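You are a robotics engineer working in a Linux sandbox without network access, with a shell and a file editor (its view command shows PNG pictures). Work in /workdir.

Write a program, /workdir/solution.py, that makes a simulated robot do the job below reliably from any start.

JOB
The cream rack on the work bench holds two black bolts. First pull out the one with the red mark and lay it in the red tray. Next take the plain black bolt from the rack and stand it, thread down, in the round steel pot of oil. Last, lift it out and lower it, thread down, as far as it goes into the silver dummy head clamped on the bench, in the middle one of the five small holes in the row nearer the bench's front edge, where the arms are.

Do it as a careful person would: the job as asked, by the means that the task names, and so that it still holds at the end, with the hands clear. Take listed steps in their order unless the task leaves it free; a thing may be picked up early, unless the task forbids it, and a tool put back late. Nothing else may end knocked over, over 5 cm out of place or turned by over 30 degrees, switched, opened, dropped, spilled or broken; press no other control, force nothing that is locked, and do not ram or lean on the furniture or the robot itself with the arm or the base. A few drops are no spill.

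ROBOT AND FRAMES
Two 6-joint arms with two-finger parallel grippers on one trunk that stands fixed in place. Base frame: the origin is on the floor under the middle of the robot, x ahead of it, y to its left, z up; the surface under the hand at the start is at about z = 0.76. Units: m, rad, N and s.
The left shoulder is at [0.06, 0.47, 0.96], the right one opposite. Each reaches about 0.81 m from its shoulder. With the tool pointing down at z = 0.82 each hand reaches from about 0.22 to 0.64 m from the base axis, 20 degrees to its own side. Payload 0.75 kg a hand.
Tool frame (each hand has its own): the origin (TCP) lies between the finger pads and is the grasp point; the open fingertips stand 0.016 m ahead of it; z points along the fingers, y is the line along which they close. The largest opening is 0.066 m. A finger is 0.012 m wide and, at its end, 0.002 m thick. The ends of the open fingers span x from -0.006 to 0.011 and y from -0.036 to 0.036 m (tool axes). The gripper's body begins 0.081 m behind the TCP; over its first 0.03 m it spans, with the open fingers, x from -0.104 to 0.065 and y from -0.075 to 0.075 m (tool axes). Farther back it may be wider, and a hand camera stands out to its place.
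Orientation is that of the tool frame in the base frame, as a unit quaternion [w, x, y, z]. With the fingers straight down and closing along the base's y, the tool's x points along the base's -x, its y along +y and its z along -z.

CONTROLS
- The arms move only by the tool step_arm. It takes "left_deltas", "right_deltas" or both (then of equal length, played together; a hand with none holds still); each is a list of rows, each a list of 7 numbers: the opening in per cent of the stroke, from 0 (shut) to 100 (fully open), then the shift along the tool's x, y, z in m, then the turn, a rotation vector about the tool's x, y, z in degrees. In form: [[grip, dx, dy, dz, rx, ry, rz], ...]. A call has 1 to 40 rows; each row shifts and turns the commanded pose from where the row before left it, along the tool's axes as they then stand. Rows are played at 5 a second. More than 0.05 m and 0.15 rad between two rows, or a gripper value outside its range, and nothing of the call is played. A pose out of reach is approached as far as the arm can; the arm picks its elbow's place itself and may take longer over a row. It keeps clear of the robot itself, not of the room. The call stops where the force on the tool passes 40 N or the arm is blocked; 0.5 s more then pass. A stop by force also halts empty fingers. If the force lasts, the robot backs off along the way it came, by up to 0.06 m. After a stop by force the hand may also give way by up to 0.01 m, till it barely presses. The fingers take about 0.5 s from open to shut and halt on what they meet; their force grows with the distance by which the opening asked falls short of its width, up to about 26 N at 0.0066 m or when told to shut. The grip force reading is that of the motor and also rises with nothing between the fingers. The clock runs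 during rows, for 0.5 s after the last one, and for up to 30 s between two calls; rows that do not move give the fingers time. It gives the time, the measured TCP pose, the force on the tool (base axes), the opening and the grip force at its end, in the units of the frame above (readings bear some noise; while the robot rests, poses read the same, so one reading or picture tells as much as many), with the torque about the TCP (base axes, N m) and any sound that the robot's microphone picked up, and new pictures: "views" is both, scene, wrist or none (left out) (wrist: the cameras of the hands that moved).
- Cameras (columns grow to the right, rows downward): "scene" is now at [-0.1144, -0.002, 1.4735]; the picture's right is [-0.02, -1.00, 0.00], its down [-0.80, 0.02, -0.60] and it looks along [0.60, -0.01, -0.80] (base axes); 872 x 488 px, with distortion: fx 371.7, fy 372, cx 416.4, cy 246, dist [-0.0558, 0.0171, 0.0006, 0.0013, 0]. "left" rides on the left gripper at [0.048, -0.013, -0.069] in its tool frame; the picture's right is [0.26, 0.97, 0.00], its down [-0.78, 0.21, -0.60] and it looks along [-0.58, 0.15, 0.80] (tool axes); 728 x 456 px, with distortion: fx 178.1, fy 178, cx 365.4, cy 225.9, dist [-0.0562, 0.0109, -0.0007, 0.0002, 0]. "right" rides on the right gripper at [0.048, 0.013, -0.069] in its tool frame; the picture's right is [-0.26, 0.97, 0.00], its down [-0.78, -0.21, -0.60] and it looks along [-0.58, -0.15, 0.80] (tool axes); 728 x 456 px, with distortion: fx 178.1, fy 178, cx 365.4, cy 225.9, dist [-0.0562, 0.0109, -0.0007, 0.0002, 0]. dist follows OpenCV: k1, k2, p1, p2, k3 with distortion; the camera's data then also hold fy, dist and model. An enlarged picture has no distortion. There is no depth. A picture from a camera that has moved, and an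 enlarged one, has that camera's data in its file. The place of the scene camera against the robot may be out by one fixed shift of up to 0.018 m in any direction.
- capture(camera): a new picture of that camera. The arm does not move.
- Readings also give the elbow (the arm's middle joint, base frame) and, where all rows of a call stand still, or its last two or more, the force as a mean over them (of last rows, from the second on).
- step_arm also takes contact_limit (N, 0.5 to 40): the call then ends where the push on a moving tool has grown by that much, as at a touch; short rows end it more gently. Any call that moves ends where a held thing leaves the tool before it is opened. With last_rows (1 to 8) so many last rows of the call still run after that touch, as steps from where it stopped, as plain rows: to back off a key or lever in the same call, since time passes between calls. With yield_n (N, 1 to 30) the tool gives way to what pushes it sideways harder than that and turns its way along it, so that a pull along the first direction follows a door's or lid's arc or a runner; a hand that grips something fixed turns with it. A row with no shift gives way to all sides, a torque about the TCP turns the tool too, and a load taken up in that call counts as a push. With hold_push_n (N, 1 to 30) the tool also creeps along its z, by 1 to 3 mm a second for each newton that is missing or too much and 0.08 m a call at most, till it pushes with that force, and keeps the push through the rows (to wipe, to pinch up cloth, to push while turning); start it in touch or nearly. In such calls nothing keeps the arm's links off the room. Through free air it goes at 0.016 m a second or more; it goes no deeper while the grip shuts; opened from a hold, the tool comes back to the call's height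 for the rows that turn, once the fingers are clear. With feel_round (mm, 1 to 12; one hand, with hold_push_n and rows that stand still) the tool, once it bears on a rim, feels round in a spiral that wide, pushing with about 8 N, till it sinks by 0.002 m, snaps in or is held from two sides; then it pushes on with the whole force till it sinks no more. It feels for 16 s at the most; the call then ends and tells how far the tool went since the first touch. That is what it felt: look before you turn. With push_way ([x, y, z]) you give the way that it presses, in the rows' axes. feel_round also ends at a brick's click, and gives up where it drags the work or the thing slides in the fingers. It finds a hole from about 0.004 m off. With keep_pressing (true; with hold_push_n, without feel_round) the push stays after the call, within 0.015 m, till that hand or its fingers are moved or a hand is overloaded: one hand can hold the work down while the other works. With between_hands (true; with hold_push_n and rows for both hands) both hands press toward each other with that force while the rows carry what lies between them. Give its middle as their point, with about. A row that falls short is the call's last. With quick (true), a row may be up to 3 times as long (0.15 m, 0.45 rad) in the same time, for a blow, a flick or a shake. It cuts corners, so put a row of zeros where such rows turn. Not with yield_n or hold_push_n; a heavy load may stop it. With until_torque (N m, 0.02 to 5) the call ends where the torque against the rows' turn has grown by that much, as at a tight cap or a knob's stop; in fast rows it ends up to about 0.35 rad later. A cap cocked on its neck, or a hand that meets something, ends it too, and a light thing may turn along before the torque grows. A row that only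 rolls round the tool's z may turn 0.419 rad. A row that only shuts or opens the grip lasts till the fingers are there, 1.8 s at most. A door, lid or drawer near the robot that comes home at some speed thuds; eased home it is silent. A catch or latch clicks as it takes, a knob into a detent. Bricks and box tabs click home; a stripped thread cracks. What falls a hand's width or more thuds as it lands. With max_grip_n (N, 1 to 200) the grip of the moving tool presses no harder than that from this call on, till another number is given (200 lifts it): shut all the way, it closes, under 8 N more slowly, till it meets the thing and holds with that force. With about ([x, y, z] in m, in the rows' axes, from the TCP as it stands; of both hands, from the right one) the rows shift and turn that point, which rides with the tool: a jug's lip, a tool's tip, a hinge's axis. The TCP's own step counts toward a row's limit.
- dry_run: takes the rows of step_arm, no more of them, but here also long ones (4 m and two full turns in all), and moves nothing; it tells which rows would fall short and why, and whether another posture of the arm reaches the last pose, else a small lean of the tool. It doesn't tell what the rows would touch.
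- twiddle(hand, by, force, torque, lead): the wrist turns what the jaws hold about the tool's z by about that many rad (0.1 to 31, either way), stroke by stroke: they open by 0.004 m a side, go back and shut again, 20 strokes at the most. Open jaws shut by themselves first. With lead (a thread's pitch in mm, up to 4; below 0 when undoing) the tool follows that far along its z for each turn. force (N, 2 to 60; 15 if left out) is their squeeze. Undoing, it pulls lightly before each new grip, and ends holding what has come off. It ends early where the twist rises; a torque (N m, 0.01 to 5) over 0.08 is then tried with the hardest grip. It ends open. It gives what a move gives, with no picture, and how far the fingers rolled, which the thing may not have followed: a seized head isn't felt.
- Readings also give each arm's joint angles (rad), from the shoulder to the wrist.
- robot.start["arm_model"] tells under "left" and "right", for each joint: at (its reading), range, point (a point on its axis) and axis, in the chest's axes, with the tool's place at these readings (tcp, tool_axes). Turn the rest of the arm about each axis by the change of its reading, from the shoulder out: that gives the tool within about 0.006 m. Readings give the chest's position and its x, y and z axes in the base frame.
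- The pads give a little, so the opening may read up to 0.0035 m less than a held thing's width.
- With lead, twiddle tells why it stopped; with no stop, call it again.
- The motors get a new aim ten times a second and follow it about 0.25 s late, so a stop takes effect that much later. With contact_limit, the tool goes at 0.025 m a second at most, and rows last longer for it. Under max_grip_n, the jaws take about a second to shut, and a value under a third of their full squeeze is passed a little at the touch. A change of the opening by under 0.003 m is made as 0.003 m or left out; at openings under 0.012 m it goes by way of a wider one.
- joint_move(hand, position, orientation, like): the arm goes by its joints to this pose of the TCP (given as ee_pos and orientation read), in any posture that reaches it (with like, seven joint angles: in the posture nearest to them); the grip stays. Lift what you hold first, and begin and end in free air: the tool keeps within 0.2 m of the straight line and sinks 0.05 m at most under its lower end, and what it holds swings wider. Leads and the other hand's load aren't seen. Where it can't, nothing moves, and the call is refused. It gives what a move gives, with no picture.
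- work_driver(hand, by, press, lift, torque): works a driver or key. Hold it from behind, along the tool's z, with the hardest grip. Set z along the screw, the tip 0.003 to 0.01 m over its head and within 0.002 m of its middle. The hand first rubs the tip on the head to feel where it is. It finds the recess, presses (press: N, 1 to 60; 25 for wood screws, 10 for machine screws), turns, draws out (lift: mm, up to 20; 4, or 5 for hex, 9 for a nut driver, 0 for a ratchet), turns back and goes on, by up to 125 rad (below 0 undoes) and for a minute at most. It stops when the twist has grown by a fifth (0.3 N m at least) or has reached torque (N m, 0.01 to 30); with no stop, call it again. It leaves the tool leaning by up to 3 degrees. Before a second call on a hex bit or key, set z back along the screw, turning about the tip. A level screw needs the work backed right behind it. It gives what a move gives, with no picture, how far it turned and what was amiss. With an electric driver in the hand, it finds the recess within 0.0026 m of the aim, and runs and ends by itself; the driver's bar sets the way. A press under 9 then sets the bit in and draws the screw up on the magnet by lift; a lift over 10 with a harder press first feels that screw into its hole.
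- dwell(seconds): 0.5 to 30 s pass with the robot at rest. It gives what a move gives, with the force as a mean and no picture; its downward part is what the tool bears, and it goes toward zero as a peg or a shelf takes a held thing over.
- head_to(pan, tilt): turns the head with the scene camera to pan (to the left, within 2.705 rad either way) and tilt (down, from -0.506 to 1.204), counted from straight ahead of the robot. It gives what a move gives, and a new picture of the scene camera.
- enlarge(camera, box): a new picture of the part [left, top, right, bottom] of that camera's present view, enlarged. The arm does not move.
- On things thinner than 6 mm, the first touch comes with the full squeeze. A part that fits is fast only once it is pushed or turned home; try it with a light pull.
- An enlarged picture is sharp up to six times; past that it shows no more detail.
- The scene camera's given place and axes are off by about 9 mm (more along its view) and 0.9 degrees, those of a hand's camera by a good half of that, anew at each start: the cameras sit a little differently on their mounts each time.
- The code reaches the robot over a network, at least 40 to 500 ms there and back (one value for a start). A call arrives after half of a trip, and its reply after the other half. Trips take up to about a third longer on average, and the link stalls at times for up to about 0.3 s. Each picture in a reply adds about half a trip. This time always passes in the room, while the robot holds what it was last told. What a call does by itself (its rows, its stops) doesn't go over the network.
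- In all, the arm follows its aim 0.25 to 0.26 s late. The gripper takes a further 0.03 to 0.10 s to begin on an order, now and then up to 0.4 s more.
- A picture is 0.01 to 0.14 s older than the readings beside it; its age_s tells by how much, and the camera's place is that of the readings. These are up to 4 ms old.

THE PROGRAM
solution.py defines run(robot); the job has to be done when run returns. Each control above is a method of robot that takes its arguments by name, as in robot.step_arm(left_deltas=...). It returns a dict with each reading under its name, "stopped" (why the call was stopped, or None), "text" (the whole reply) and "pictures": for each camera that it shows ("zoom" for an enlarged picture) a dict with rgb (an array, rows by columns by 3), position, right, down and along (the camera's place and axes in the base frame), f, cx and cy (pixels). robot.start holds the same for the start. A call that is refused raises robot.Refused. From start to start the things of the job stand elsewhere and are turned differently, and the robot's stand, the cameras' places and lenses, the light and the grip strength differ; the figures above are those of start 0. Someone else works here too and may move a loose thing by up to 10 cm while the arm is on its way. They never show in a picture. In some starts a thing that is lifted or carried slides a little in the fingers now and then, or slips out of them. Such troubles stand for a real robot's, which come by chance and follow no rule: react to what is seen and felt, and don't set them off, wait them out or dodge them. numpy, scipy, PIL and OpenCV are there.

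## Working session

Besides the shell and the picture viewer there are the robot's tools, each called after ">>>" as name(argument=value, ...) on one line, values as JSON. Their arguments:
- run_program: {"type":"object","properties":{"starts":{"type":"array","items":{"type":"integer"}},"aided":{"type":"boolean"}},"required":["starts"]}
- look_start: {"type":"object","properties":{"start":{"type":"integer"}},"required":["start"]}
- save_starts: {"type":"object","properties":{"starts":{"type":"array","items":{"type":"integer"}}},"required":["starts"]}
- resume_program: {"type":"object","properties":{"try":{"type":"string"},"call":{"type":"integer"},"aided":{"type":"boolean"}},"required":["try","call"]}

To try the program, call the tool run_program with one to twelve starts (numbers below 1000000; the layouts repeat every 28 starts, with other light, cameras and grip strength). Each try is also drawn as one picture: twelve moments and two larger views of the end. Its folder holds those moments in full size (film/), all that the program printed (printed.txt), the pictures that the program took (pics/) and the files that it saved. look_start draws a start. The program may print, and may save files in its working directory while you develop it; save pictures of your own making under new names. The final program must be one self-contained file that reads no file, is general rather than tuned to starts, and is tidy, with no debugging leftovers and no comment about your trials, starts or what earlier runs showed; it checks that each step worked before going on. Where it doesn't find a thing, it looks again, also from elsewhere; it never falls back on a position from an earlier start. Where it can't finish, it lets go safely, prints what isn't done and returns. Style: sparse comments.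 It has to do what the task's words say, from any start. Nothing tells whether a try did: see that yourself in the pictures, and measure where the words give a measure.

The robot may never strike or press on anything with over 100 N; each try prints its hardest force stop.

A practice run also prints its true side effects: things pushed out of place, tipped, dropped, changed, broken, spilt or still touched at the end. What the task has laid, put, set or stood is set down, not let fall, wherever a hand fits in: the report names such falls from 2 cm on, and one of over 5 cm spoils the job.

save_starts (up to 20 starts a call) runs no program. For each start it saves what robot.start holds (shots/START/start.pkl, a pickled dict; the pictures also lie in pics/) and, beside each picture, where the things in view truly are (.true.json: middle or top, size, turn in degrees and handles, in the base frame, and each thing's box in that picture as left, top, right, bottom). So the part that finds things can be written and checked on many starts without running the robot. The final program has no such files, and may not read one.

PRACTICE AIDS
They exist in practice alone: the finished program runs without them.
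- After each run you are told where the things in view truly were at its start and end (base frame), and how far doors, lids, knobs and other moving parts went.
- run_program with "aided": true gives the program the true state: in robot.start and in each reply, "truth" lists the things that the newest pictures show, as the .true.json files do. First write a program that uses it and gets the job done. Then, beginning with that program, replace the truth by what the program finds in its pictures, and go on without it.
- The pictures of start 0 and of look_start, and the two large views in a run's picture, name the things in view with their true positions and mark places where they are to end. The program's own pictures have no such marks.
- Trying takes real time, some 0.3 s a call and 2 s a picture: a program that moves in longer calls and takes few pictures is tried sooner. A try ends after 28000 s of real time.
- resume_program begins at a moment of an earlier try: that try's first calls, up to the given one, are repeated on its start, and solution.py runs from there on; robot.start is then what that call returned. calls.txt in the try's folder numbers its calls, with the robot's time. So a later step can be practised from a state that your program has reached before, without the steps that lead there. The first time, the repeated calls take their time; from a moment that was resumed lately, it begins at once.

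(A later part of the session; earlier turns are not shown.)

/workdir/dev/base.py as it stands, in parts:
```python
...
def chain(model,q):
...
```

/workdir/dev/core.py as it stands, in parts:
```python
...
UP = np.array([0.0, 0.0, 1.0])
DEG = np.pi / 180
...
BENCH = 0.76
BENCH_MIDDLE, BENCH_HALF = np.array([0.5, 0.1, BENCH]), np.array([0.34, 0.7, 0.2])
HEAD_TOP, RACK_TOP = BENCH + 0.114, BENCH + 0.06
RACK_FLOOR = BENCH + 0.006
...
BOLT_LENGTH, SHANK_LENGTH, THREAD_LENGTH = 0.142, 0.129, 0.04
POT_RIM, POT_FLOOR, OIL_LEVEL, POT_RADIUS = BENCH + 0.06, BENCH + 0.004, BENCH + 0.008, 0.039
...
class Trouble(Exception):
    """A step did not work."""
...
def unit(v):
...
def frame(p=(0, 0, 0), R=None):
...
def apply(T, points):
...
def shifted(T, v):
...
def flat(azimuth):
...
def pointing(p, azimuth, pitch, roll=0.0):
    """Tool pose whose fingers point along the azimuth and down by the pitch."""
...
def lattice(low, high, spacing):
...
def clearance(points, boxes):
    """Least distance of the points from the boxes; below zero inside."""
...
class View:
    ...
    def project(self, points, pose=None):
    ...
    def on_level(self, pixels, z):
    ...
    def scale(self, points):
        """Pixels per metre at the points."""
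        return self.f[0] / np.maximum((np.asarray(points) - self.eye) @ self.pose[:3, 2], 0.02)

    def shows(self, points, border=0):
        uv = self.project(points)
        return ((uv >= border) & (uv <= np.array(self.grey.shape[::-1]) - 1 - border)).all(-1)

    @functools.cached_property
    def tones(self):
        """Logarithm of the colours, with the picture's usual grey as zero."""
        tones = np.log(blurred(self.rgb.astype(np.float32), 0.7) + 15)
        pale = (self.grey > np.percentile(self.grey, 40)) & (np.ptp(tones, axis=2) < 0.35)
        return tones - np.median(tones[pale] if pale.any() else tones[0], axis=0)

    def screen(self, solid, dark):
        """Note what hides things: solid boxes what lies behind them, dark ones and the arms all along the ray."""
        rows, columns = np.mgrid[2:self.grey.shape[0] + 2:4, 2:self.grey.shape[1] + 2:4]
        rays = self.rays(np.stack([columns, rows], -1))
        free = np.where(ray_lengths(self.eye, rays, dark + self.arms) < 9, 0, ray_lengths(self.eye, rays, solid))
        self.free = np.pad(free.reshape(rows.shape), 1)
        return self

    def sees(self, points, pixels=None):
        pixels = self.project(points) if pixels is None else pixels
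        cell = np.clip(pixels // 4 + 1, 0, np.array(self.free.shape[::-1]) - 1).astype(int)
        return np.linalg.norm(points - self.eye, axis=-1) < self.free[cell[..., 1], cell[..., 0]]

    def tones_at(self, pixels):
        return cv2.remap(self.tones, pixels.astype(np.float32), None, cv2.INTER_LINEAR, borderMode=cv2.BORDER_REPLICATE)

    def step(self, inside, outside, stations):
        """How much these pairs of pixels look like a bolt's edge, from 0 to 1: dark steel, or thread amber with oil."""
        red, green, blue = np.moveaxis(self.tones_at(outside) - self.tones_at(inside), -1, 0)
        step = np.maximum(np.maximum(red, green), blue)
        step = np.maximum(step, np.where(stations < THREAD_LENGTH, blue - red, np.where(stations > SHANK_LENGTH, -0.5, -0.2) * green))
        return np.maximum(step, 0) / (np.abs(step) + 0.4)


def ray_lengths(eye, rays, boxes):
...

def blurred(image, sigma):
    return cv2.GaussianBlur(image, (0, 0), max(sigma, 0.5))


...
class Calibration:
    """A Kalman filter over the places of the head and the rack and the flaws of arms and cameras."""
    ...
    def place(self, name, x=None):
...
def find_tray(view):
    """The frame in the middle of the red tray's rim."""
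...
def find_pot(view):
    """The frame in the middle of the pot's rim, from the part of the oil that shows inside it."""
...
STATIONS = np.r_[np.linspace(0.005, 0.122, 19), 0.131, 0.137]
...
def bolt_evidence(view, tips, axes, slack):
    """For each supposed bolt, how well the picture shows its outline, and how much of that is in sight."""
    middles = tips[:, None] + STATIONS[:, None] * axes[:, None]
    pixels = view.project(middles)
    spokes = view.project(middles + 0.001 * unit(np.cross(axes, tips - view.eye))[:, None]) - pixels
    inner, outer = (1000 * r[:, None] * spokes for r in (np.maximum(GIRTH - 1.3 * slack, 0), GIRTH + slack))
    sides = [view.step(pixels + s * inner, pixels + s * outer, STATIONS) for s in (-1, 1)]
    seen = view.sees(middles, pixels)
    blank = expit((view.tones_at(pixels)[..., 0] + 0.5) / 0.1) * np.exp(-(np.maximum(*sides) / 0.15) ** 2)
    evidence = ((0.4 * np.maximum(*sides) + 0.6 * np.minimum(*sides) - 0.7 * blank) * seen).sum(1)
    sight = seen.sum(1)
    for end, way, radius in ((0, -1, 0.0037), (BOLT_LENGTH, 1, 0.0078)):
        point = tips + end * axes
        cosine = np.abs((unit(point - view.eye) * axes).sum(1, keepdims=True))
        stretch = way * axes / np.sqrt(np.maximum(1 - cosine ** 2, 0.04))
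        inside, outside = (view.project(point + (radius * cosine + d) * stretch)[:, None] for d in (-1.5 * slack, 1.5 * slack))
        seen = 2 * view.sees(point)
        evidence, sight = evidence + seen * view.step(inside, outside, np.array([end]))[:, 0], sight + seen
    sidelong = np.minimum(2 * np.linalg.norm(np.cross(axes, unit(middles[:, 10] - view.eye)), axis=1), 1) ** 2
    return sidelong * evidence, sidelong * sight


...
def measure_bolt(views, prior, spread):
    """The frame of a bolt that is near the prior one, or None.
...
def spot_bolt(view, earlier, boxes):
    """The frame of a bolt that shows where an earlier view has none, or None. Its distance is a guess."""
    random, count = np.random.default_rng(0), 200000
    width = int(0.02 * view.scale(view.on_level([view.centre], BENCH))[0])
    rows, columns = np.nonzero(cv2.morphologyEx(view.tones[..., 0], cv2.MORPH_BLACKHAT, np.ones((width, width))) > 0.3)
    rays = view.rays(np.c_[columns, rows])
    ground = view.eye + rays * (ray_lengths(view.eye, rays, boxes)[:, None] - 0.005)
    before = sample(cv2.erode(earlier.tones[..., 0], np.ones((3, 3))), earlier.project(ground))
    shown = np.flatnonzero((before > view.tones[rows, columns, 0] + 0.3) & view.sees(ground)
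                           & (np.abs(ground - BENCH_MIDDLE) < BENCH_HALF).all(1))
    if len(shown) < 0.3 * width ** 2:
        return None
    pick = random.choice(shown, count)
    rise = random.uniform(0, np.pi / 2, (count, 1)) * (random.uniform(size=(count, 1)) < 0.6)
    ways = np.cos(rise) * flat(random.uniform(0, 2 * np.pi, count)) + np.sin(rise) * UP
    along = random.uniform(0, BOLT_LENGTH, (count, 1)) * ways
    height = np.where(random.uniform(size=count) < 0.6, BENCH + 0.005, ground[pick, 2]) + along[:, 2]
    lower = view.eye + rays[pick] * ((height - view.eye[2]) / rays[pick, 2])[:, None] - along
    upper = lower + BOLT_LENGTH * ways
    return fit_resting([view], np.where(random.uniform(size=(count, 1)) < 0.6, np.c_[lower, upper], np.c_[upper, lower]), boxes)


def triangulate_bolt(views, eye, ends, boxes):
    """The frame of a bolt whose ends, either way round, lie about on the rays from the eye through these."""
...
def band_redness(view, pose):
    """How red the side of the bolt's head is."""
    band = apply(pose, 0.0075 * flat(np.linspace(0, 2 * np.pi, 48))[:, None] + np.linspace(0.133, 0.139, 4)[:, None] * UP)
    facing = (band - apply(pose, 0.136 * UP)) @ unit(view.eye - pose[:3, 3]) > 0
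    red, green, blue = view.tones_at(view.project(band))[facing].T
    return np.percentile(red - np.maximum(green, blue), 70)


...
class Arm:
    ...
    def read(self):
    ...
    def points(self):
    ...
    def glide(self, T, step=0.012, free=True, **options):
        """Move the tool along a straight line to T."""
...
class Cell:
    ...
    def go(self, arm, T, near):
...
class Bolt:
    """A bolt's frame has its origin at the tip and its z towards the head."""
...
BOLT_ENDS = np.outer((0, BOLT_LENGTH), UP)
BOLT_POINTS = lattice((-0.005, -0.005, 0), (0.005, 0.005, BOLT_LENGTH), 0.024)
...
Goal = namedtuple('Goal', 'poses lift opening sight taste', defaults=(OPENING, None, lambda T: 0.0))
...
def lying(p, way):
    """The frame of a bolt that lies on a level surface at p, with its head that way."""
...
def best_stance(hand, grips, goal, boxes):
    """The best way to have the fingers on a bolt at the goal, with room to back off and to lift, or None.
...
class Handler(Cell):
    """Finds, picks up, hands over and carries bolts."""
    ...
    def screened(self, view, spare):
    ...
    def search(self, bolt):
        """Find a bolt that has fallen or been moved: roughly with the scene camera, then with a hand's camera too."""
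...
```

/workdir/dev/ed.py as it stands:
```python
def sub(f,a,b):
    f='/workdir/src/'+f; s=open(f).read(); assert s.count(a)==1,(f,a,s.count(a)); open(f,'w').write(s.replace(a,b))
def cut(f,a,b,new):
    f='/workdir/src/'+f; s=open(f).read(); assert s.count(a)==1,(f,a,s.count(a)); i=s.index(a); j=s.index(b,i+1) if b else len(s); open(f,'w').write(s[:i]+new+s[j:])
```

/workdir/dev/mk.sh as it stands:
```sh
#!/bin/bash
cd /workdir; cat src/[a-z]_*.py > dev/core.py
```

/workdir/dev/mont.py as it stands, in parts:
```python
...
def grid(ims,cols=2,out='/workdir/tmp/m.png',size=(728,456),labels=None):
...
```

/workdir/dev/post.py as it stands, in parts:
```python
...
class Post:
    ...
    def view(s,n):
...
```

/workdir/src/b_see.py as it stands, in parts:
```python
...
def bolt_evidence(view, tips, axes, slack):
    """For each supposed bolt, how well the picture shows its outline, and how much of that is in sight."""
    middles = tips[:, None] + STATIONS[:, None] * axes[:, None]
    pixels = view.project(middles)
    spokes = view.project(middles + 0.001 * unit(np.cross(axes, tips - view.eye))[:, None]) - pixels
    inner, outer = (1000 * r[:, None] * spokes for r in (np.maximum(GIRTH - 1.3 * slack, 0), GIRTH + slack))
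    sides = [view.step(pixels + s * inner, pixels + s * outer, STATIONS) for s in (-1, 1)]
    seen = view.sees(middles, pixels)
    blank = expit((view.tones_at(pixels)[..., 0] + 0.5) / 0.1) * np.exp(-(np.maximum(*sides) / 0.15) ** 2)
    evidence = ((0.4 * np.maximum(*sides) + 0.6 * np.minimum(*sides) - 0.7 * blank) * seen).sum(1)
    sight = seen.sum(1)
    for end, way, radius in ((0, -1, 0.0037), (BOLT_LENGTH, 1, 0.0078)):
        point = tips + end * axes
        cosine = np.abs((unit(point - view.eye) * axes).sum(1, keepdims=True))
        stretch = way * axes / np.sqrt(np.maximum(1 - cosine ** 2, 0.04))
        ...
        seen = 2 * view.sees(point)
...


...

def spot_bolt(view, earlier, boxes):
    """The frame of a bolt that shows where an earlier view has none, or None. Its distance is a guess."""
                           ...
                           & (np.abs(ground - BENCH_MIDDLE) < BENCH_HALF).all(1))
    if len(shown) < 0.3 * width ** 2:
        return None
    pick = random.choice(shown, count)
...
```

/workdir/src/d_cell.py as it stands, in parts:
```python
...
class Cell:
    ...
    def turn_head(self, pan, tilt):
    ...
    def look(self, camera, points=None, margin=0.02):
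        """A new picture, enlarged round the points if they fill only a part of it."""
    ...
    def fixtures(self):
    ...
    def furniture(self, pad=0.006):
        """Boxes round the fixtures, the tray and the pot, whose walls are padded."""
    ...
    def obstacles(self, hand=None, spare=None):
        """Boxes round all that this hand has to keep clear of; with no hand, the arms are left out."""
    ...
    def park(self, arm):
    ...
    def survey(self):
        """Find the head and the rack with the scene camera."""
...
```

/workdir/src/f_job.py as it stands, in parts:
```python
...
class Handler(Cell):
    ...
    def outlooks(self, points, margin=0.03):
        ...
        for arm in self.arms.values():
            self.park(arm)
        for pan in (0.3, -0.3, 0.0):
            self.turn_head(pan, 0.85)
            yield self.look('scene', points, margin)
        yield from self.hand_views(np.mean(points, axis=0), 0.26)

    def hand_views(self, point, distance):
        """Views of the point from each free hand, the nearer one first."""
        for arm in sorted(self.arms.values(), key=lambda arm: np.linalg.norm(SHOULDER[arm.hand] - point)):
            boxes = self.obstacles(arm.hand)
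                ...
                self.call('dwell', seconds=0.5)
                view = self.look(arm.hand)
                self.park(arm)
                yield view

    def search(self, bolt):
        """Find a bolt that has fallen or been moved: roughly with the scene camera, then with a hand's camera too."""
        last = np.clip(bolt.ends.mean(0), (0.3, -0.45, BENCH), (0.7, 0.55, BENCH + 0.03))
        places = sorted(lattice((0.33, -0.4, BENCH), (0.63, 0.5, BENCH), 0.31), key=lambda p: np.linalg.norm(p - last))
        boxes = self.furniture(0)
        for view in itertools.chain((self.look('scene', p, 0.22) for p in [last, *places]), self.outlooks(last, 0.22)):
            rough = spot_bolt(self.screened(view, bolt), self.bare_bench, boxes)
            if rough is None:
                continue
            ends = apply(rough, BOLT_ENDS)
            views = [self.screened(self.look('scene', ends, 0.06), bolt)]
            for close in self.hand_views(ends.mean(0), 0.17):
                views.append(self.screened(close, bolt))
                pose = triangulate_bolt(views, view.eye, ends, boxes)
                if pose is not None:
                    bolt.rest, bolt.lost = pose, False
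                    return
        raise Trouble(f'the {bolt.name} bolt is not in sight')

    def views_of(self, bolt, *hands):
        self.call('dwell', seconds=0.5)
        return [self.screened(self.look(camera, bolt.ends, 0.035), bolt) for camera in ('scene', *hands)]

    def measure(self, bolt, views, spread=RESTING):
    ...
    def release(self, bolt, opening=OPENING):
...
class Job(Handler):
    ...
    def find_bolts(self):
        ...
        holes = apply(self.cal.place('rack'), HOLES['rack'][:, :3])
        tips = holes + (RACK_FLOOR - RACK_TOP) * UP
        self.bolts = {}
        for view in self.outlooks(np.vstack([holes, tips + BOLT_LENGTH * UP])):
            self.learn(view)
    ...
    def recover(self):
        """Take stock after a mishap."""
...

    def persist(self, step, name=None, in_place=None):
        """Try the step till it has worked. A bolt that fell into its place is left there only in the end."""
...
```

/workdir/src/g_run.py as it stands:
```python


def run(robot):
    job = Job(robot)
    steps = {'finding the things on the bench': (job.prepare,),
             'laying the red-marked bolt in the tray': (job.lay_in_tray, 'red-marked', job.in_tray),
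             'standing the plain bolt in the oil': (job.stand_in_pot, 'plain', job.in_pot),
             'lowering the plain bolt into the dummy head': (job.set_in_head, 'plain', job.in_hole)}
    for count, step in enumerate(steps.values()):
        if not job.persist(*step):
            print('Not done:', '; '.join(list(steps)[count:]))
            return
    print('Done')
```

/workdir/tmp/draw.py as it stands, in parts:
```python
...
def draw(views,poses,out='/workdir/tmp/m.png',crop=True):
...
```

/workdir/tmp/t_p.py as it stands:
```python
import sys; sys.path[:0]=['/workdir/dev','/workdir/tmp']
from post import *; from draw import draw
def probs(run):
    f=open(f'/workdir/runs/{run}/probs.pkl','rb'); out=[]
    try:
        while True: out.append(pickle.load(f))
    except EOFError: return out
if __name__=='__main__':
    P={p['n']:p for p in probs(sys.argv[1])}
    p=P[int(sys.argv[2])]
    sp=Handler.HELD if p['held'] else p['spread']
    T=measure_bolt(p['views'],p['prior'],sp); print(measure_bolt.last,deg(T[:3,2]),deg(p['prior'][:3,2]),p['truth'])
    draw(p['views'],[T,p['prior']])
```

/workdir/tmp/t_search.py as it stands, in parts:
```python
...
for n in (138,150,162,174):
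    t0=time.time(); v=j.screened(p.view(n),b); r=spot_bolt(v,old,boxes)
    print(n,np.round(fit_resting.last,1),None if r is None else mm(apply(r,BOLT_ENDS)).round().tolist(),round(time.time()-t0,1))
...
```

View /workdir/tmp/m.png

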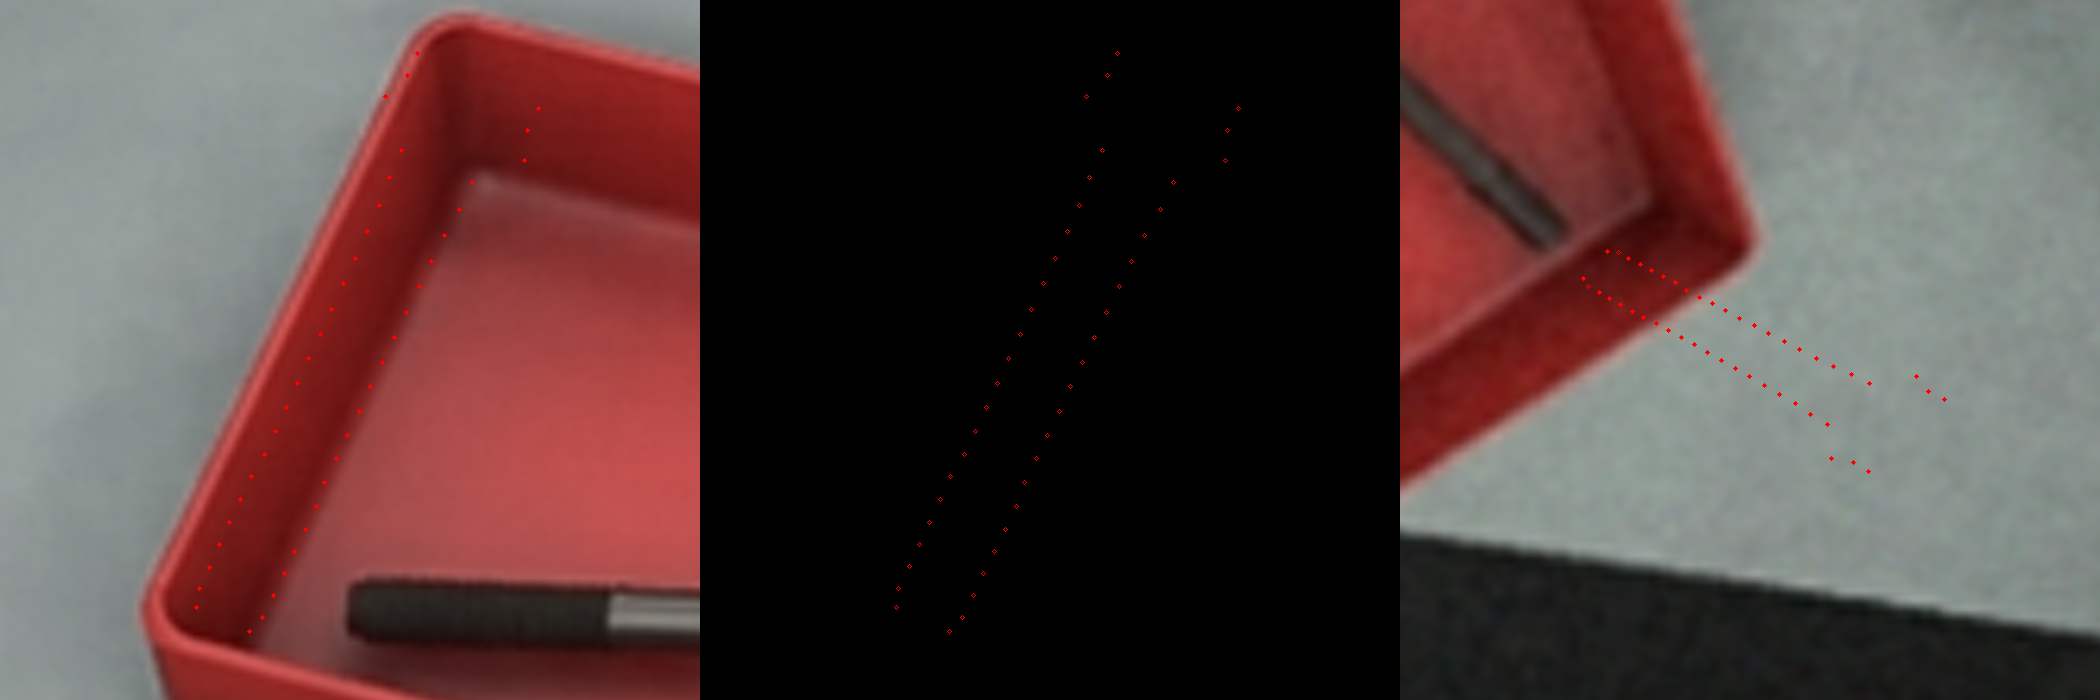

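```bash
cd /workdir && cat > tmp/t_true.py <<'F'
import sys; sys.path[:0]=['/workdir/dev','/workdir/tmp']
from post import *; from draw import draw
p=Post('023_start10'); j=p.job
v=p.view(150); j.tray=find_tray(v.screen(j.fixtures(),[])); j.pot=find_pot(v)
b=Bolt('plain',frame((0.417,-0.18,POT_FLOOR))); b.lost=True; j.bolts={'plain':b}
ax=unit([0.39,0.64,0.656]); T=pointing(np.array([0.426,-0.166,0.813])-0.071*ax,np.arctan2(ax[1],ax[0]),-np.arcsin(ax[2]))
vs=[j.screened(p.view(k),b) for k in (110,123,155)]
M=measure_bolt(vs,T,Handler.ADRIFT); print(measure_bolt.last,None if M is None else mm(apply(M,BOLT_ENDS)))
for v in vs: print(bolt_evidence(v,(T if M is None else M)[None,:3,3],(T if M is None else M)[None,:3,2],0.0007))
draw(vs,[M,T])
F
python3 tmp/t_true.py
```

```text
(np.float64(17.288644176653918), np.float64(75.0)) None
(array([7.8462]), array([20.]))
(array([3.8313]), array([23.]))
(array([5.3852]), array([23.]))
```

View /workdir/tmp/m.png

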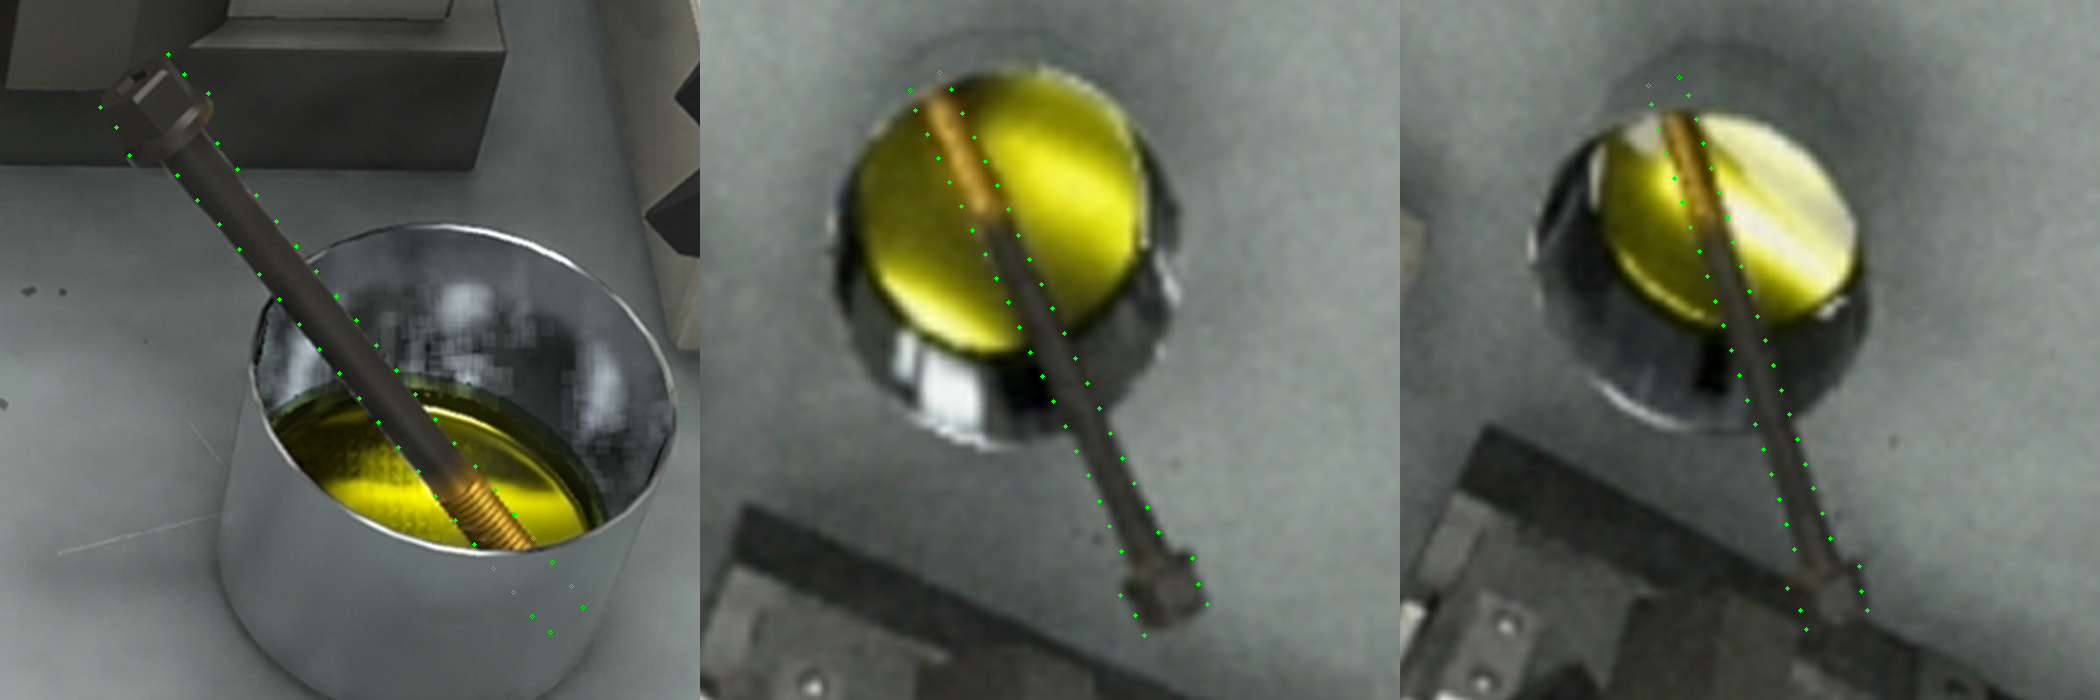

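```bash
cd /workdir/dev && python3 - <<'F'
from ed import *
sub('b_see.py','''    pixels = view.project(middles)
    spokes =''','''    pixels = view.project(middles)
    slack = max(slack, 1.2 / np.median(view.scale(middles[:100, 10])))
    spokes =''')
cut('b_see.py','def spot_bolt(view, earlier, boxes):','    if len(shown) < 0.3','''def changes(view, earlier):
    """Make the view show only how it differs from an earlier one from the same place."""
    pixels = np.moveaxis(np.mgrid[:view.grey.shape[0], :view.grey.shape[1]][::-1], 0, -1)
    view.tones = view.tones - earlier.tones_at(earlier.project(view.on_level(pixels, BENCH)).reshape(pixels.shape))
    return view


def spot_bolt(view, boxes):
    """The frame of the most bolt-like dark bar in the view, or None. Its distance is a guess."""
    random, count = np.random.default_rng(0), 200000
    width = int(0.02 * view.scale(view.on_level([view.centre], BENCH))[0])
    rows, columns = np.nonzero(cv2.morphologyEx(view.tones[..., 0], cv2.MORPH_BLACKHAT, np.ones((width, width))) > 0.3)
    rays = view.rays(np.c_[columns, rows])
    ground = view.eye + rays * (ray_lengths(view.eye, rays, boxes)[:, None] - 0.005)
    shown = np.flatnonzero(view.sees(ground) & (np.abs(ground - BENCH_MIDDLE) < BENCH_HALF).all(1))
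''')
F
cd .. && bash dev/mk.sh && python3 tmp/t_true.py; grep -n 'head_to\|capture' runs/023_start10/calls.txt | tail -12;  grep -n 'head_to' runs/024_start10/calls.txt
```

```text
(np.float64(28.193020707803246), np.float64(73.0)) [[ 418.8 -216.1  762.9]
 [ 448.9 -117.5  860.6]]
(array([6.0906]), array([23.]))
(array([11.0318]), array([25.]))
(array([11.0415]), array([25.]))
118:118 241.5 s head_to
123:123 248.8 s capture
143:143 293.0 s capture
148:148 306.8 s capture
155:155 321.8 s capture
160:160 335.0 s capture
167:167 350.9 s capture
172:172 364.2 s capture
179:179 380.1 s capture
184:184 393.3 s capture
191:191 409.2 s capture
196:196 422.3 s capture
7:7 12.6 s head_to
71:71 115.0 s head_to
139:139 257.4 s head_to
```

View /workdir/tmp/m.png

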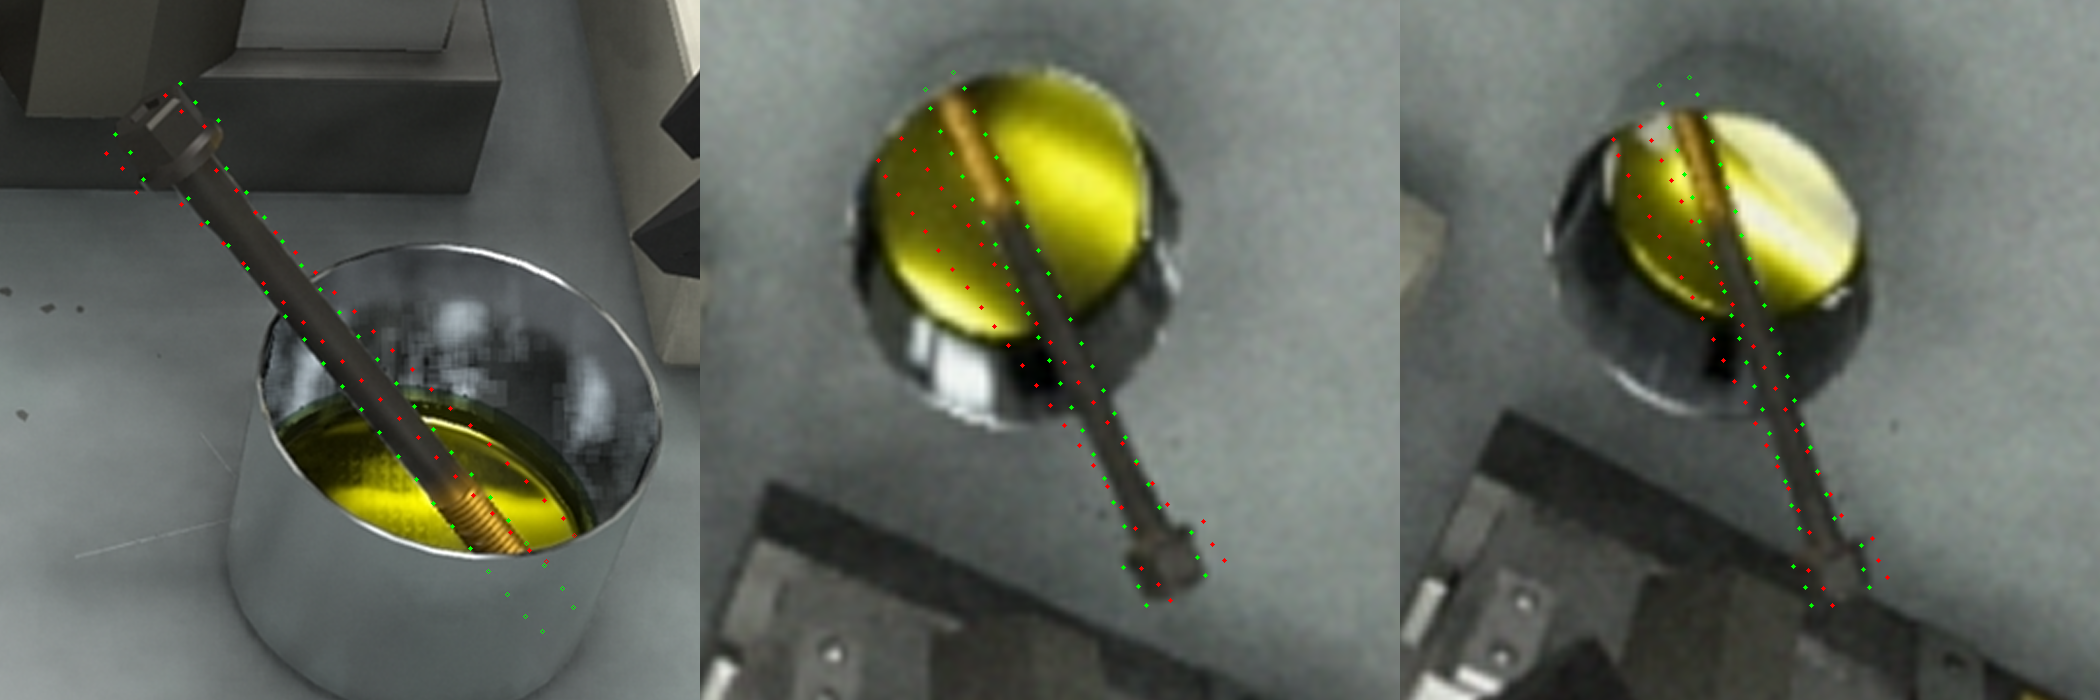

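```bash
cd /workdir && cat tmp/t_fit.py | head -40; cd dev && python3 - <<'F'
from ed import *
sub('b_cal.py','''    def screen(self, solid, dark):''','''    @functools.cached_property
    def steel(self):
        """How well each pixel's colour suits a bolt, from 0 to 1: grey, or amber with oil."""
        return expit((0.25 - np.abs(self.tones @ np.float32([-0.75, 1, -0.25]))) / 0.04)

    def keep_changes(self, earlier):
        """Rule out bolts where an earlier view from the same place looks the same."""
        pixels = np.moveaxis(np.mgrid[:self.grey.shape[0], :self.grey.shape[1]][::-1], 0, -1)
        before = pick(earlier.tones, earlier.project(self.on_level(pixels, BENCH)).reshape(pixels.shape))
        change = np.abs(blurred(self.tones, 0.7 * self.f[0] / earlier.f[0]) - before).max(2)
        self.steel = self.steel * expit((change - 0.2) / 0.04)
        return self

    def screen(self, solid, dark):''')
cut('b_cal.py','    def tones_at(self, pixels):','    def step(self','')
sub('b_cal.py','self.tones_at(outside) - self.tones_at(inside)','pick(self.tones, outside) - pick(self.tones, inside)')
sub('b_cal.py','def blurred(image','''def pick(image, pixels):
    return cv2.remap(image, pixels.astype(np.float32), None, cv2.INTER_LINEAR, borderMode=cv2.BORDER_REPLICATE)


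def blurred(image''')
cut('b_see.py','    blank = expit(','    sight = seen','''    steel = np.where(STATIONS > SHANK_LENGTH, 1, pick(view.steel, pixels))
    blank = expit((pick(view.tones, pixels)[..., 0] + 0.5) / 0.1) * np.exp(-(np.maximum(*sides) / 0.15) ** 2)
    evidence = ((steel * (0.4 * np.maximum(*sides) + 0.6 * np.minimum(*sides)) - 0.7 * np.maximum(blank, 0.5 - steel)) * seen).sum(1)
''')
cut('b_see.py','def changes(view','def spot_bolt','')
sub('b_see.py','''    rows, columns = np.nonzero(cv2.morphologyEx(view.tones[..., 0], cv2.MORPH_BLACKHAT, np.ones((width, width))) > 0.3)
''','''    rows, columns = np.nonzero(cv2.morphologyEx(view.tones[..., 0], cv2.MORPH_BLACKHAT, np.ones((width, width))) * view.steel > 0.25)
''')
s=open('/workdir/src/b_see.py').read()
s=s.replace('pick = random.choice(shown','chosen = random.choice(shown').replace('ground[pick, 2]','ground[chosen, 2]').replace('rays[pick','rays[chosen').replace('view.tones_at(view.project(band))','pick(view.tones, view.project(band))')
open('/workdir/src/b_see.py','w').write(s)
F
cd .. && cp dev/core.py dev/core_old.py && bash dev/mk.sh && python3 tmp/t_true.py
```

```text
import sys; sys.path.insert(0,'/workdir/dev')
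import core, wrap
from core import *; from wrap import *
P=pickle.load(open('tmp/p5.pkl','rb'))+pickle.load(open('tmp/p67.pkl','rb'))
for p in P:
    if not p['held']: continue
    for name,sp in (('now',Handler.HELD),('wide',(0.004,0.001,0.008,7*DEG,0.6*DEG))):
        t0=time.time(); T=measure_bolt(p['views'],p['prior'],sp)
        print(p['run'],p['n'],name,np.round(measure_bolt.last,1),None if T is None else (mm(apply(T,0.071*UP)),deg(np.arccos(T[2,2]))),[(t['centre'],t['tilt']) for t in p['truth']],round(time.time()-t0,1))
(np.float64(25.245681772728897), np.float64(63.0)) [[ 393.6 -212.4  770. ]
 [ 455.2 -119.3  857.7]]
(array([8.327]), array([20.]))
(array([8.6117]), array([22.]))
(array([8.299]), array([21.]))
```

```bash
cd /workdir && git -C /workdir status >/dev/null 2>&1; cat > tmp/t_reg.py <<'F'
"""Regression of measure_bolt on logged problems. usage: t_reg.py glob [every]"""
import sys,glob,re; sys.path[:0]=['/workdir/dev','/workdir/tmp']
from t_p import *
from multiprocessing import Pool
def one(run):
    out=[]; log=open(f'/workdir/runs/{run}/log.txt').read()
    for p in probs(run):
        if not p['truth'] or p['truth'][0]<p['n']-3: continue
        for v in p['views']: v.__dict__.pop('steel',None)
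        T=measure_bolt(p['views'],p['prior'],Handler.HELD if p['held'] else p['spread'])
        m=re.search(r'#%d measure (\w+) \[\s*(\S+)\s+(\S+?)\s*\] \S+ centre \[(.*?)\] tilt (\S+)'%p['n'],log)
        t=p['truth'][1]; c=np.array(t['centre'])*1000
        out.append((run,p['n'],p['held'],float(m[2])/float(m[3]),measure_bolt.last[0]/measure_bolt.last[1],np.array(m[4].split(),float)-c,float(m[5])-t['tilt'],
           None if T is None else mm(apply(T,0.071*UP))-c,None if T is None else deg(np.arccos(T[2,2]))-t['tilt']))
    return out
if __name__=='__main__':
    runs=[r.split('/')[-1] for r in sorted(glob.glob('/workdir/runs/'+sys.argv[1]))]
    R=Pool(2).map(one,runs); E=[]
    for rows in R:
        good=[r for r in rows if r[7] is not None and abs(r[6])<8]
        mo,mn=np.median([r[5] for r in good],0),np.median([r[7] for r in good],0)
        for r in rows:
            if r[7] is None or r[4]<0.42 or np.abs(r[7]-r[5]).max()>1.8 or abs(r[8]-r[6])>0.8: print(r[:3],'%.2f -> %.2f'%r[3:5],(r[5]-mo).round(1),round(r[6],1),None if r[7] is None else ((r[7]-mn).round(1),round(r[8],1)))
        E+=[np.r_[r[5]-mo,r[6],r[7]-mn,r[8],r[3],r[4]] for r in good]
    E=np.array(E); print(len(E),'rms',np.sqrt((E**2).mean(0)).round(2))
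F
time python3 tmp/t_reg.py '02[34]_start*'
```

```text
('023_start10', 111, False) 0.18 -> 0.18 [ -9.2 -14.6  22.7] -49.0 None
('023_start10', 112, False) 0.17 -> 0.17 [ -9.2 -14.6  22.7] -49.0 None
('023_start10', 115, False) 0.18 -> 0.18 [ -9.2 -14.6  22.7] -49.0 None
('023_start10', 117, False) 0.13 -> 0.13 [ -9.2 -14.6  22.7] -49.0 None
('023_start10', 119, False) 0.13 -> 0.13 [ -9.2 -14.6  22.7] -49.0 None
('023_start10', 124, False) 0.35 -> 0.40 [ -7.9 -15.8  22.7] -45.8 None
('023_start10', 129, False) 0.15 -> 0.15 [ -7.9 -15.8  22.7] -45.8 None
('023_start10', 203, False) 0.61 -> 0.49 [-19.5 -11.9  12.7] 91.1 None
('023_start10', 211, False) 0.61 -> 0.45 [-19.1 -11.3  12.8] 91.0 None
('023_start10', 219, False) 0.60 -> 0.46 [-20.1 -11.1  11.9] 90.3 None
('023_start10', 228, False) 0.59 -> 0.32 [-20.2 -11.6  12.1] 90.1 None
('023_start10', 236, False) 0.66 -> 0.29 [-20.9 -13.6  12.1] 90.1 None
('023_start10', 245, False) 0.64 -> 0.41 [-21.4 -14.4  11.9] 90.0 None
('023_start10', 253, False) 0.63 -> 0.42 [-21.1 -14.   12.2] 90.1 None
('023_start10', 261, False) 0.63 -> 0.32 [-20.9 -13.5  12.2] 90.1 None
('023_start13', 79, False) 0.36 -> 0.41 [-3.4 -4.3  0.4] -0.3 (array([-0.2, -2.3,  1. ]), np.float64(-0.2))
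('024_start10', 135, False) 0.09 -> 0.10 [ 0.1 23.7 22.9] -49.0 None
('024_start10', 136, False) 0.21 -> 0.17 [ 0.1 23.7 22.9] -49.0 None
('024_start10', 140, False) 0.26 -> 0.21 [-3.4 45.7 22.8] -48.3 None
('024_start10', 146, False) 0.19 -> 0.18 [-3.4 45.7 22.8] -48.3 None
('024_start10', 168, False) 0.51 -> 0.51 [ 1.2 -1.9 -0.8] -3.6 (array([ 0.9, -0.9, -0.3]), np.float64(-1.5))
('024_start14', 165, True) 0.66 -> 0.64 [ 0.5 -0.7 -1.7] 0.3 (array([ 0.5, -0.8,  0.1]), np.float64(0.1))
('024_start15', 137, True) 0.65 -> 0.63 [-1.9  0.  -5.3] -0.1 (array([-1.7,  0.2, -3.2]), np.float64(-0.2))
('024_start17', 118, False) 0.55 -> 0.53 [-0.2  0.1 -0. ] 0.1 (array([ 4. , -0.8,  0.2]), np.float64(0.4))
('024_start9', 99, False) 0.48 -> 0.47 [ 0.3 -0.3  0.7] 0.0 (array([ 1.6, -1.8,  1.5]), np.float64(1.4))
152 rms [1.25 1.01 1.06 0.73 1.27 0.99 1.01 0.69 0.61 0.61]
real	1m13.786s
user	2m17.985s
sys	0m4.087s
```

```bash
cd /workdir/dev && python3 - <<'F'
from ed import *
sub('f_job.py','''        yield from self.hand_views(np.mean(points, axis=0), 0.26)

    def hand_views(self, point, distance):
        """Views of the point from each free hand, the nearer one first."""
''','''        yield from self.hand_views(points, 0.26, margin)

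    def hand_views(self, points, distance, margin):
        """Views of the points from each free hand, the nearer one first."""
        point = np.reshape(points, (-1, 3)).mean(0)
''')
sub('f_job.py','''                view = self.look(arm.hand)
                self.park(arm)
''','''                view = self.look(arm.hand, points, margin)
                self.park(arm)
''')
cut('f_job.py','    def search(self, bolt):','    def views_of(','''    def search(self, bolt):
        """Find a bolt that has fallen or been moved: roughly in one view, then from two sides."""
        last = np.clip(bolt.ends.mean(0), (0.3, -0.45, BENCH), (0.7, 0.55, BENCH + 0.03))
        places = sorted(lattice((0.33, -0.3, BENCH), (0.6, 0.3, BENCH), 0.31), key=lambda p: np.linalg.norm(p - last))
        boxes = self.furniture(0)
        self.turn_head(0.0, 0.85)
        scene = (self.look('scene', p, 0.22).keep_changes(self.bare_bench) for p in (last, None))
        hands = (view for p in (last, *places) for view in itertools.islice(self.hand_views(p, 0.24, 0.22), 1))
        for view in itertools.chain(scene, hands):
            rough = spot_bolt(self.screened(view, bolt), boxes)
            if rough is None:
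                continue
            ends = apply(rough, BOLT_ENDS)
            views = [self.screened(self.look('scene', ends, 0.06), bolt)] + [view] * (view.camera != 'scene')
            for close in self.hand_views(ends, 0.17, 0.05):
                views.append(self.screened(close, bolt))
                pose = triangulate_bolt(views, view.eye, ends, boxes)
                if pose is not None:
                    bolt.rest, bolt.lost = pose, False
                    return
        raise Trouble(f'the {bolt.name} bolt is not in sight')

''')
sub('f_job.py','''            self.park(arm)
        self.survey()
''','''            self.park(arm)
        self.cal, self.bolts = Calibration(), {}
        self.survey()
''')
sub('f_job.py','''        tips = holes + (RACK_FLOOR - RACK_TOP) * UP
        self.bolts = {}
''','''        tips = holes + (RACK_FLOOR - RACK_TOP) * UP
''')
cut('f_job.py','    def persist(self',None,'''    def put_down(self, bolt):
        """Let go of a bolt safely: laid on a free part of the bench, or else lowered where it is."""
        arm, boxes = bolt.holder, self.obstacles(None, bolt)
        spots = [lying(p, flat(way * DEG)) for p in lattice((0.3, -0.35, BENCH), (0.38, 0.35, BENCH), 0.1) for way in (0, 90, 180, 270)]
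        goal = Goal([(0, shifted(T, 0.006 * UP)) for T in spots if clearance(apply(T, BOLT_POINTS), boxes[1:]) > 0.02], 0.05 * UP, 0.018)
        stance = best_stance(arm.hand, [(0, bolt.in_hand)], goal, boxes)
        if stance:
            with contextlib.suppress(Trouble):
                self.go(arm, shifted(stance.tool, goal.lift), stance.q)
        with contextlib.suppress(Trouble):
            for _ in range(6):
                room = clearance(np.vstack([arm.points(), apply(bolt.pose, BOLT_POINTS)]), self.furniture(0))
                if room < 0.004 or arm.glide(shifted(arm.tool, -min(room, 0.08) * UP), step=0.008):
                    break
        if bolt.holder:
            self.release(bolt, 0.018)

    def give_up(self):
        self.persist(self.clear_hands)
        for bolt in self.bolts.values():
            if bolt.holder:
                self.put_down(bolt)
        self.persist(self.clear_hands)

    def persist(self, step, name=None, in_place=None, fresh=True):
        """Try the step till it has worked. A bolt that fell into its place is left there only in the end."""
        for attempt in range(self.ATTEMPTS):
            try:
                if name and (attempt or not fresh):
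                    self.recover()
                    bolt = self.bolts[name]
                    if not bolt.holder and in_place(bolt) and (bolt.set_down or attempt > 3):
                        return True
                step()
                return True
            except (Trouble, self.robot.Refused) as trouble:
                print(f'Trouble: {trouble}')
        return False


''')
open('/workdir/src/g_run.py','w').write('''def run(robot):
    job = Job(robot)
    tray, head = (job.lay_in_tray, 'red-marked', job.in_tray), (job.set_in_head, 'plain', job.in_hole)
    steps = {'finding the things on the bench': (job.prepare,),
             'laying the red-marked bolt in the tray': tray,
             'standing the plain bolt in the oil': (job.stand_in_pot, 'plain', job.in_pot),
             'lowering the plain bolt into the dummy head': head,
             'seeing the red-marked bolt still in the tray': (*tray, False),
             'seeing the plain bolt still in the dummy head': (*head, False)}
    for count, step in enumerate(steps.values()):
        if not job.persist(*step):
            job.give_up()
            print('Not done:', '; '.join(list(steps)[count:]))
            return
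    print('Done')
''')
F
cd .. && bash dev/mk.sh && sed -i 's/v=j.screened(p.view(n),b); r=spot_bolt(v,old,boxes)/v=j.screened(p.view(n).keep_changes(old),b); r=spot_bolt(v,boxes)/' tmp/t_search.py && python3 tmp/t_search.py
```

```text
[0.3223 0.0674] [ 0.4127 -0.185 ]
138 [ 9.2 25. ] [[498.0, -23.0, 817.0], [500.0, 119.0, 816.0]] 2.0
    111 [ 4.6 13.9] None
    123 [ 9.5 20. ] (array([511. ,  45.1, 818.2]), np.float64(90.0))
    155 [12.9 33. ] (array([495. ,  22.8, 829.3]), np.float64(98.2))
    160 [ 9.5 29. ] (array([499.2,  47.3, 818.6]), np.float64(90.0))
    143 [12.6 29. ] (array([505.4,  46. , 824.3]), np.float64(86.2))
150 [ 9.2 25. ] [[498.0, -29.0, 816.0], [500.0, 113.0, 816.0]] 1.8
    111 [ 4.6 13.8] None
    123 [ 9.5 20. ] (array([511. ,  45.1, 818.2]), np.float64(90.0))
    155 [12.9 33. ] (array([495.1,  22.7, 829.2]), np.float64(98.1))
    160 [ 9.5 28.9] (array([501.7,  46.5, 815.5]), np.float64(89.9))
    143 [12.6 29. ] (array([505.4,  46. , 824.3]), np.float64(86.2))
162 [ 6.8 18. ] [[521.0, 16.0, 765.0], [444.0, 98.0, 852.0]] 1.9
    111 [3.1 7. ] None
    123 [ 6.8 15. ] None
    155 [ 9.5 20. ] (array([477.5,   0.2, 823.3]), np.float64(34.7))
    160 [ 8. 19.] (array([486.7,  48.3, 809.3]), np.float64(51.6))
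    143 [ 7.4 16. ] (array([502.4,  56.8, 831.8]), np.float64(26.0))
174 [ 8.3 20. ] [[491.0, -161.0, 765.0], [378.0, -199.0, 842.0]] 1.9
    111 [ 9. 34.] None
    123 [18.5 46. ] (array([ 430.4, -165.2,  810.1]), np.float64(45.7))
    155 [10.9 34.7] (array([ 423.1, -179.4,  809.8]), np.float64(53.2))
    160 [16.7 50. ] (array([ 431.7, -160. ,  818.1]), np.float64(137.5))
    143 [11.7 30.2] (array([ 409.3, -188.8,  805.4]), np.float64(128.9))
```

```bash
cd /workdir/dev && python3 - <<'F'
from ed import *
sub('b_cal.py','''        change = np.abs(blurred(self.tones, 0.7 * self.f[0] / earlier.f[0]) - before).max(2)
        self.steel = self.steel * expit((change - 0.2) / 0.04)
''','''        change = blurred(self.tones, 0.7 * self.f[0] / earlier.f[0]) - before
        change = np.abs(change - np.median(change, axis=(0, 1))).max(2)
        self.steel = self.steel * expit((change - 0.2) / 0.04)
''')
F
cd .. && bash dev/mk.sh && cat > tmp/t_st.py <<'F'
import sys; sys.path[:0]=['/workdir/dev','/workdir/tmp']
from post import *; from mont import grid
p=Post('023_start10'); old=p.view(5); ims=[]
for n in (138,174):
    v=p.view(n).keep_changes(old); ims+=[v.rgb,np.repeat((255*v.steel).astype(np.uint8)[...,None],3,2)]
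grid(ims)
F
python3 tmp/t_st.py; python3 tmp/t_search.py
```

```text
[0.3223 0.0674] [ 0.4127 -0.185 ]
138 [ 7.6 20. ] [[494.0, -160.0, 765.0], [379.0, -201.0, 836.0]] 1.9
    111 [ 9. 34.] None
    123 [18.5 46. ] (array([ 430.4, -165.2,  810.2]), np.float64(45.7))
    155 [11.4 39.8] None
    160 [19.3 46. ] (array([ 420. , -166.2,  816.1]), np.float64(140.8))
    143 [10.1 32.3] (array([ 409.4, -175.8,  821.3]), np.float64(141.6))
150 [ 7.6 19.8] [[494.0, -160.0, 765.0], [379.0, -201.0, 836.0]] 1.9
    111 [ 9. 34.] None
    123 [18.5 46. ] (array([ 430.3, -165.2,  810.2]), np.float64(45.6))
    155 [10.5 32.4] (array([ 420.2, -180.4,  812.8]), np.float64(50.8))
    160 [14.1 44. ] (array([ 424.5, -183.2,  809.8]), np.float64(130.9))
    143 [13.1 34.9] (array([ 409.1, -165.4,  825.7]), np.float64(148.4))
162 [ 8.9 25. ] [[419.0, -202.0, 765.0], [434.0, -118.0, 878.0]] 2.2
    111 [14.1 46. ] (array([ 433.8, -157.6,  818.2]), np.float64(41.7))
    123 [18. 47.] (array([ 432.7, -162.7,  812. ]), np.float64(43.6))
    155 [18.3 46. ] (array([ 426.8, -163.9,  814.6]), np.float64(45.8))
    160 [20.2 50. ] (array([ 426.4, -159.9,  820.7]), np.float64(39.0))
    143 [19. 45.] (array([ 423.5, -167.9,  811. ]), np.float64(52.6))
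174 [ 7.9 20. ] [[494.0, -160.0, 765.0], [379.0, -201.0, 837.0]] 1.9
    111 [ 8.8 32. ] None
    123 [16.3 44. ] (array([ 439.7, -156.7,  815.7]), np.float64(32.4))
    155 [10.5 32.4] (array([ 420.2, -180.5,  812.8]), np.float64(50.8))
    160 [14.2 44. ] (array([ 425. , -183.2,  809.7]), np.float64(130.0))
    143 [ 9.4 29.7] (array([ 413.4, -174.9,  819.6]), np.float64(37.7))
```

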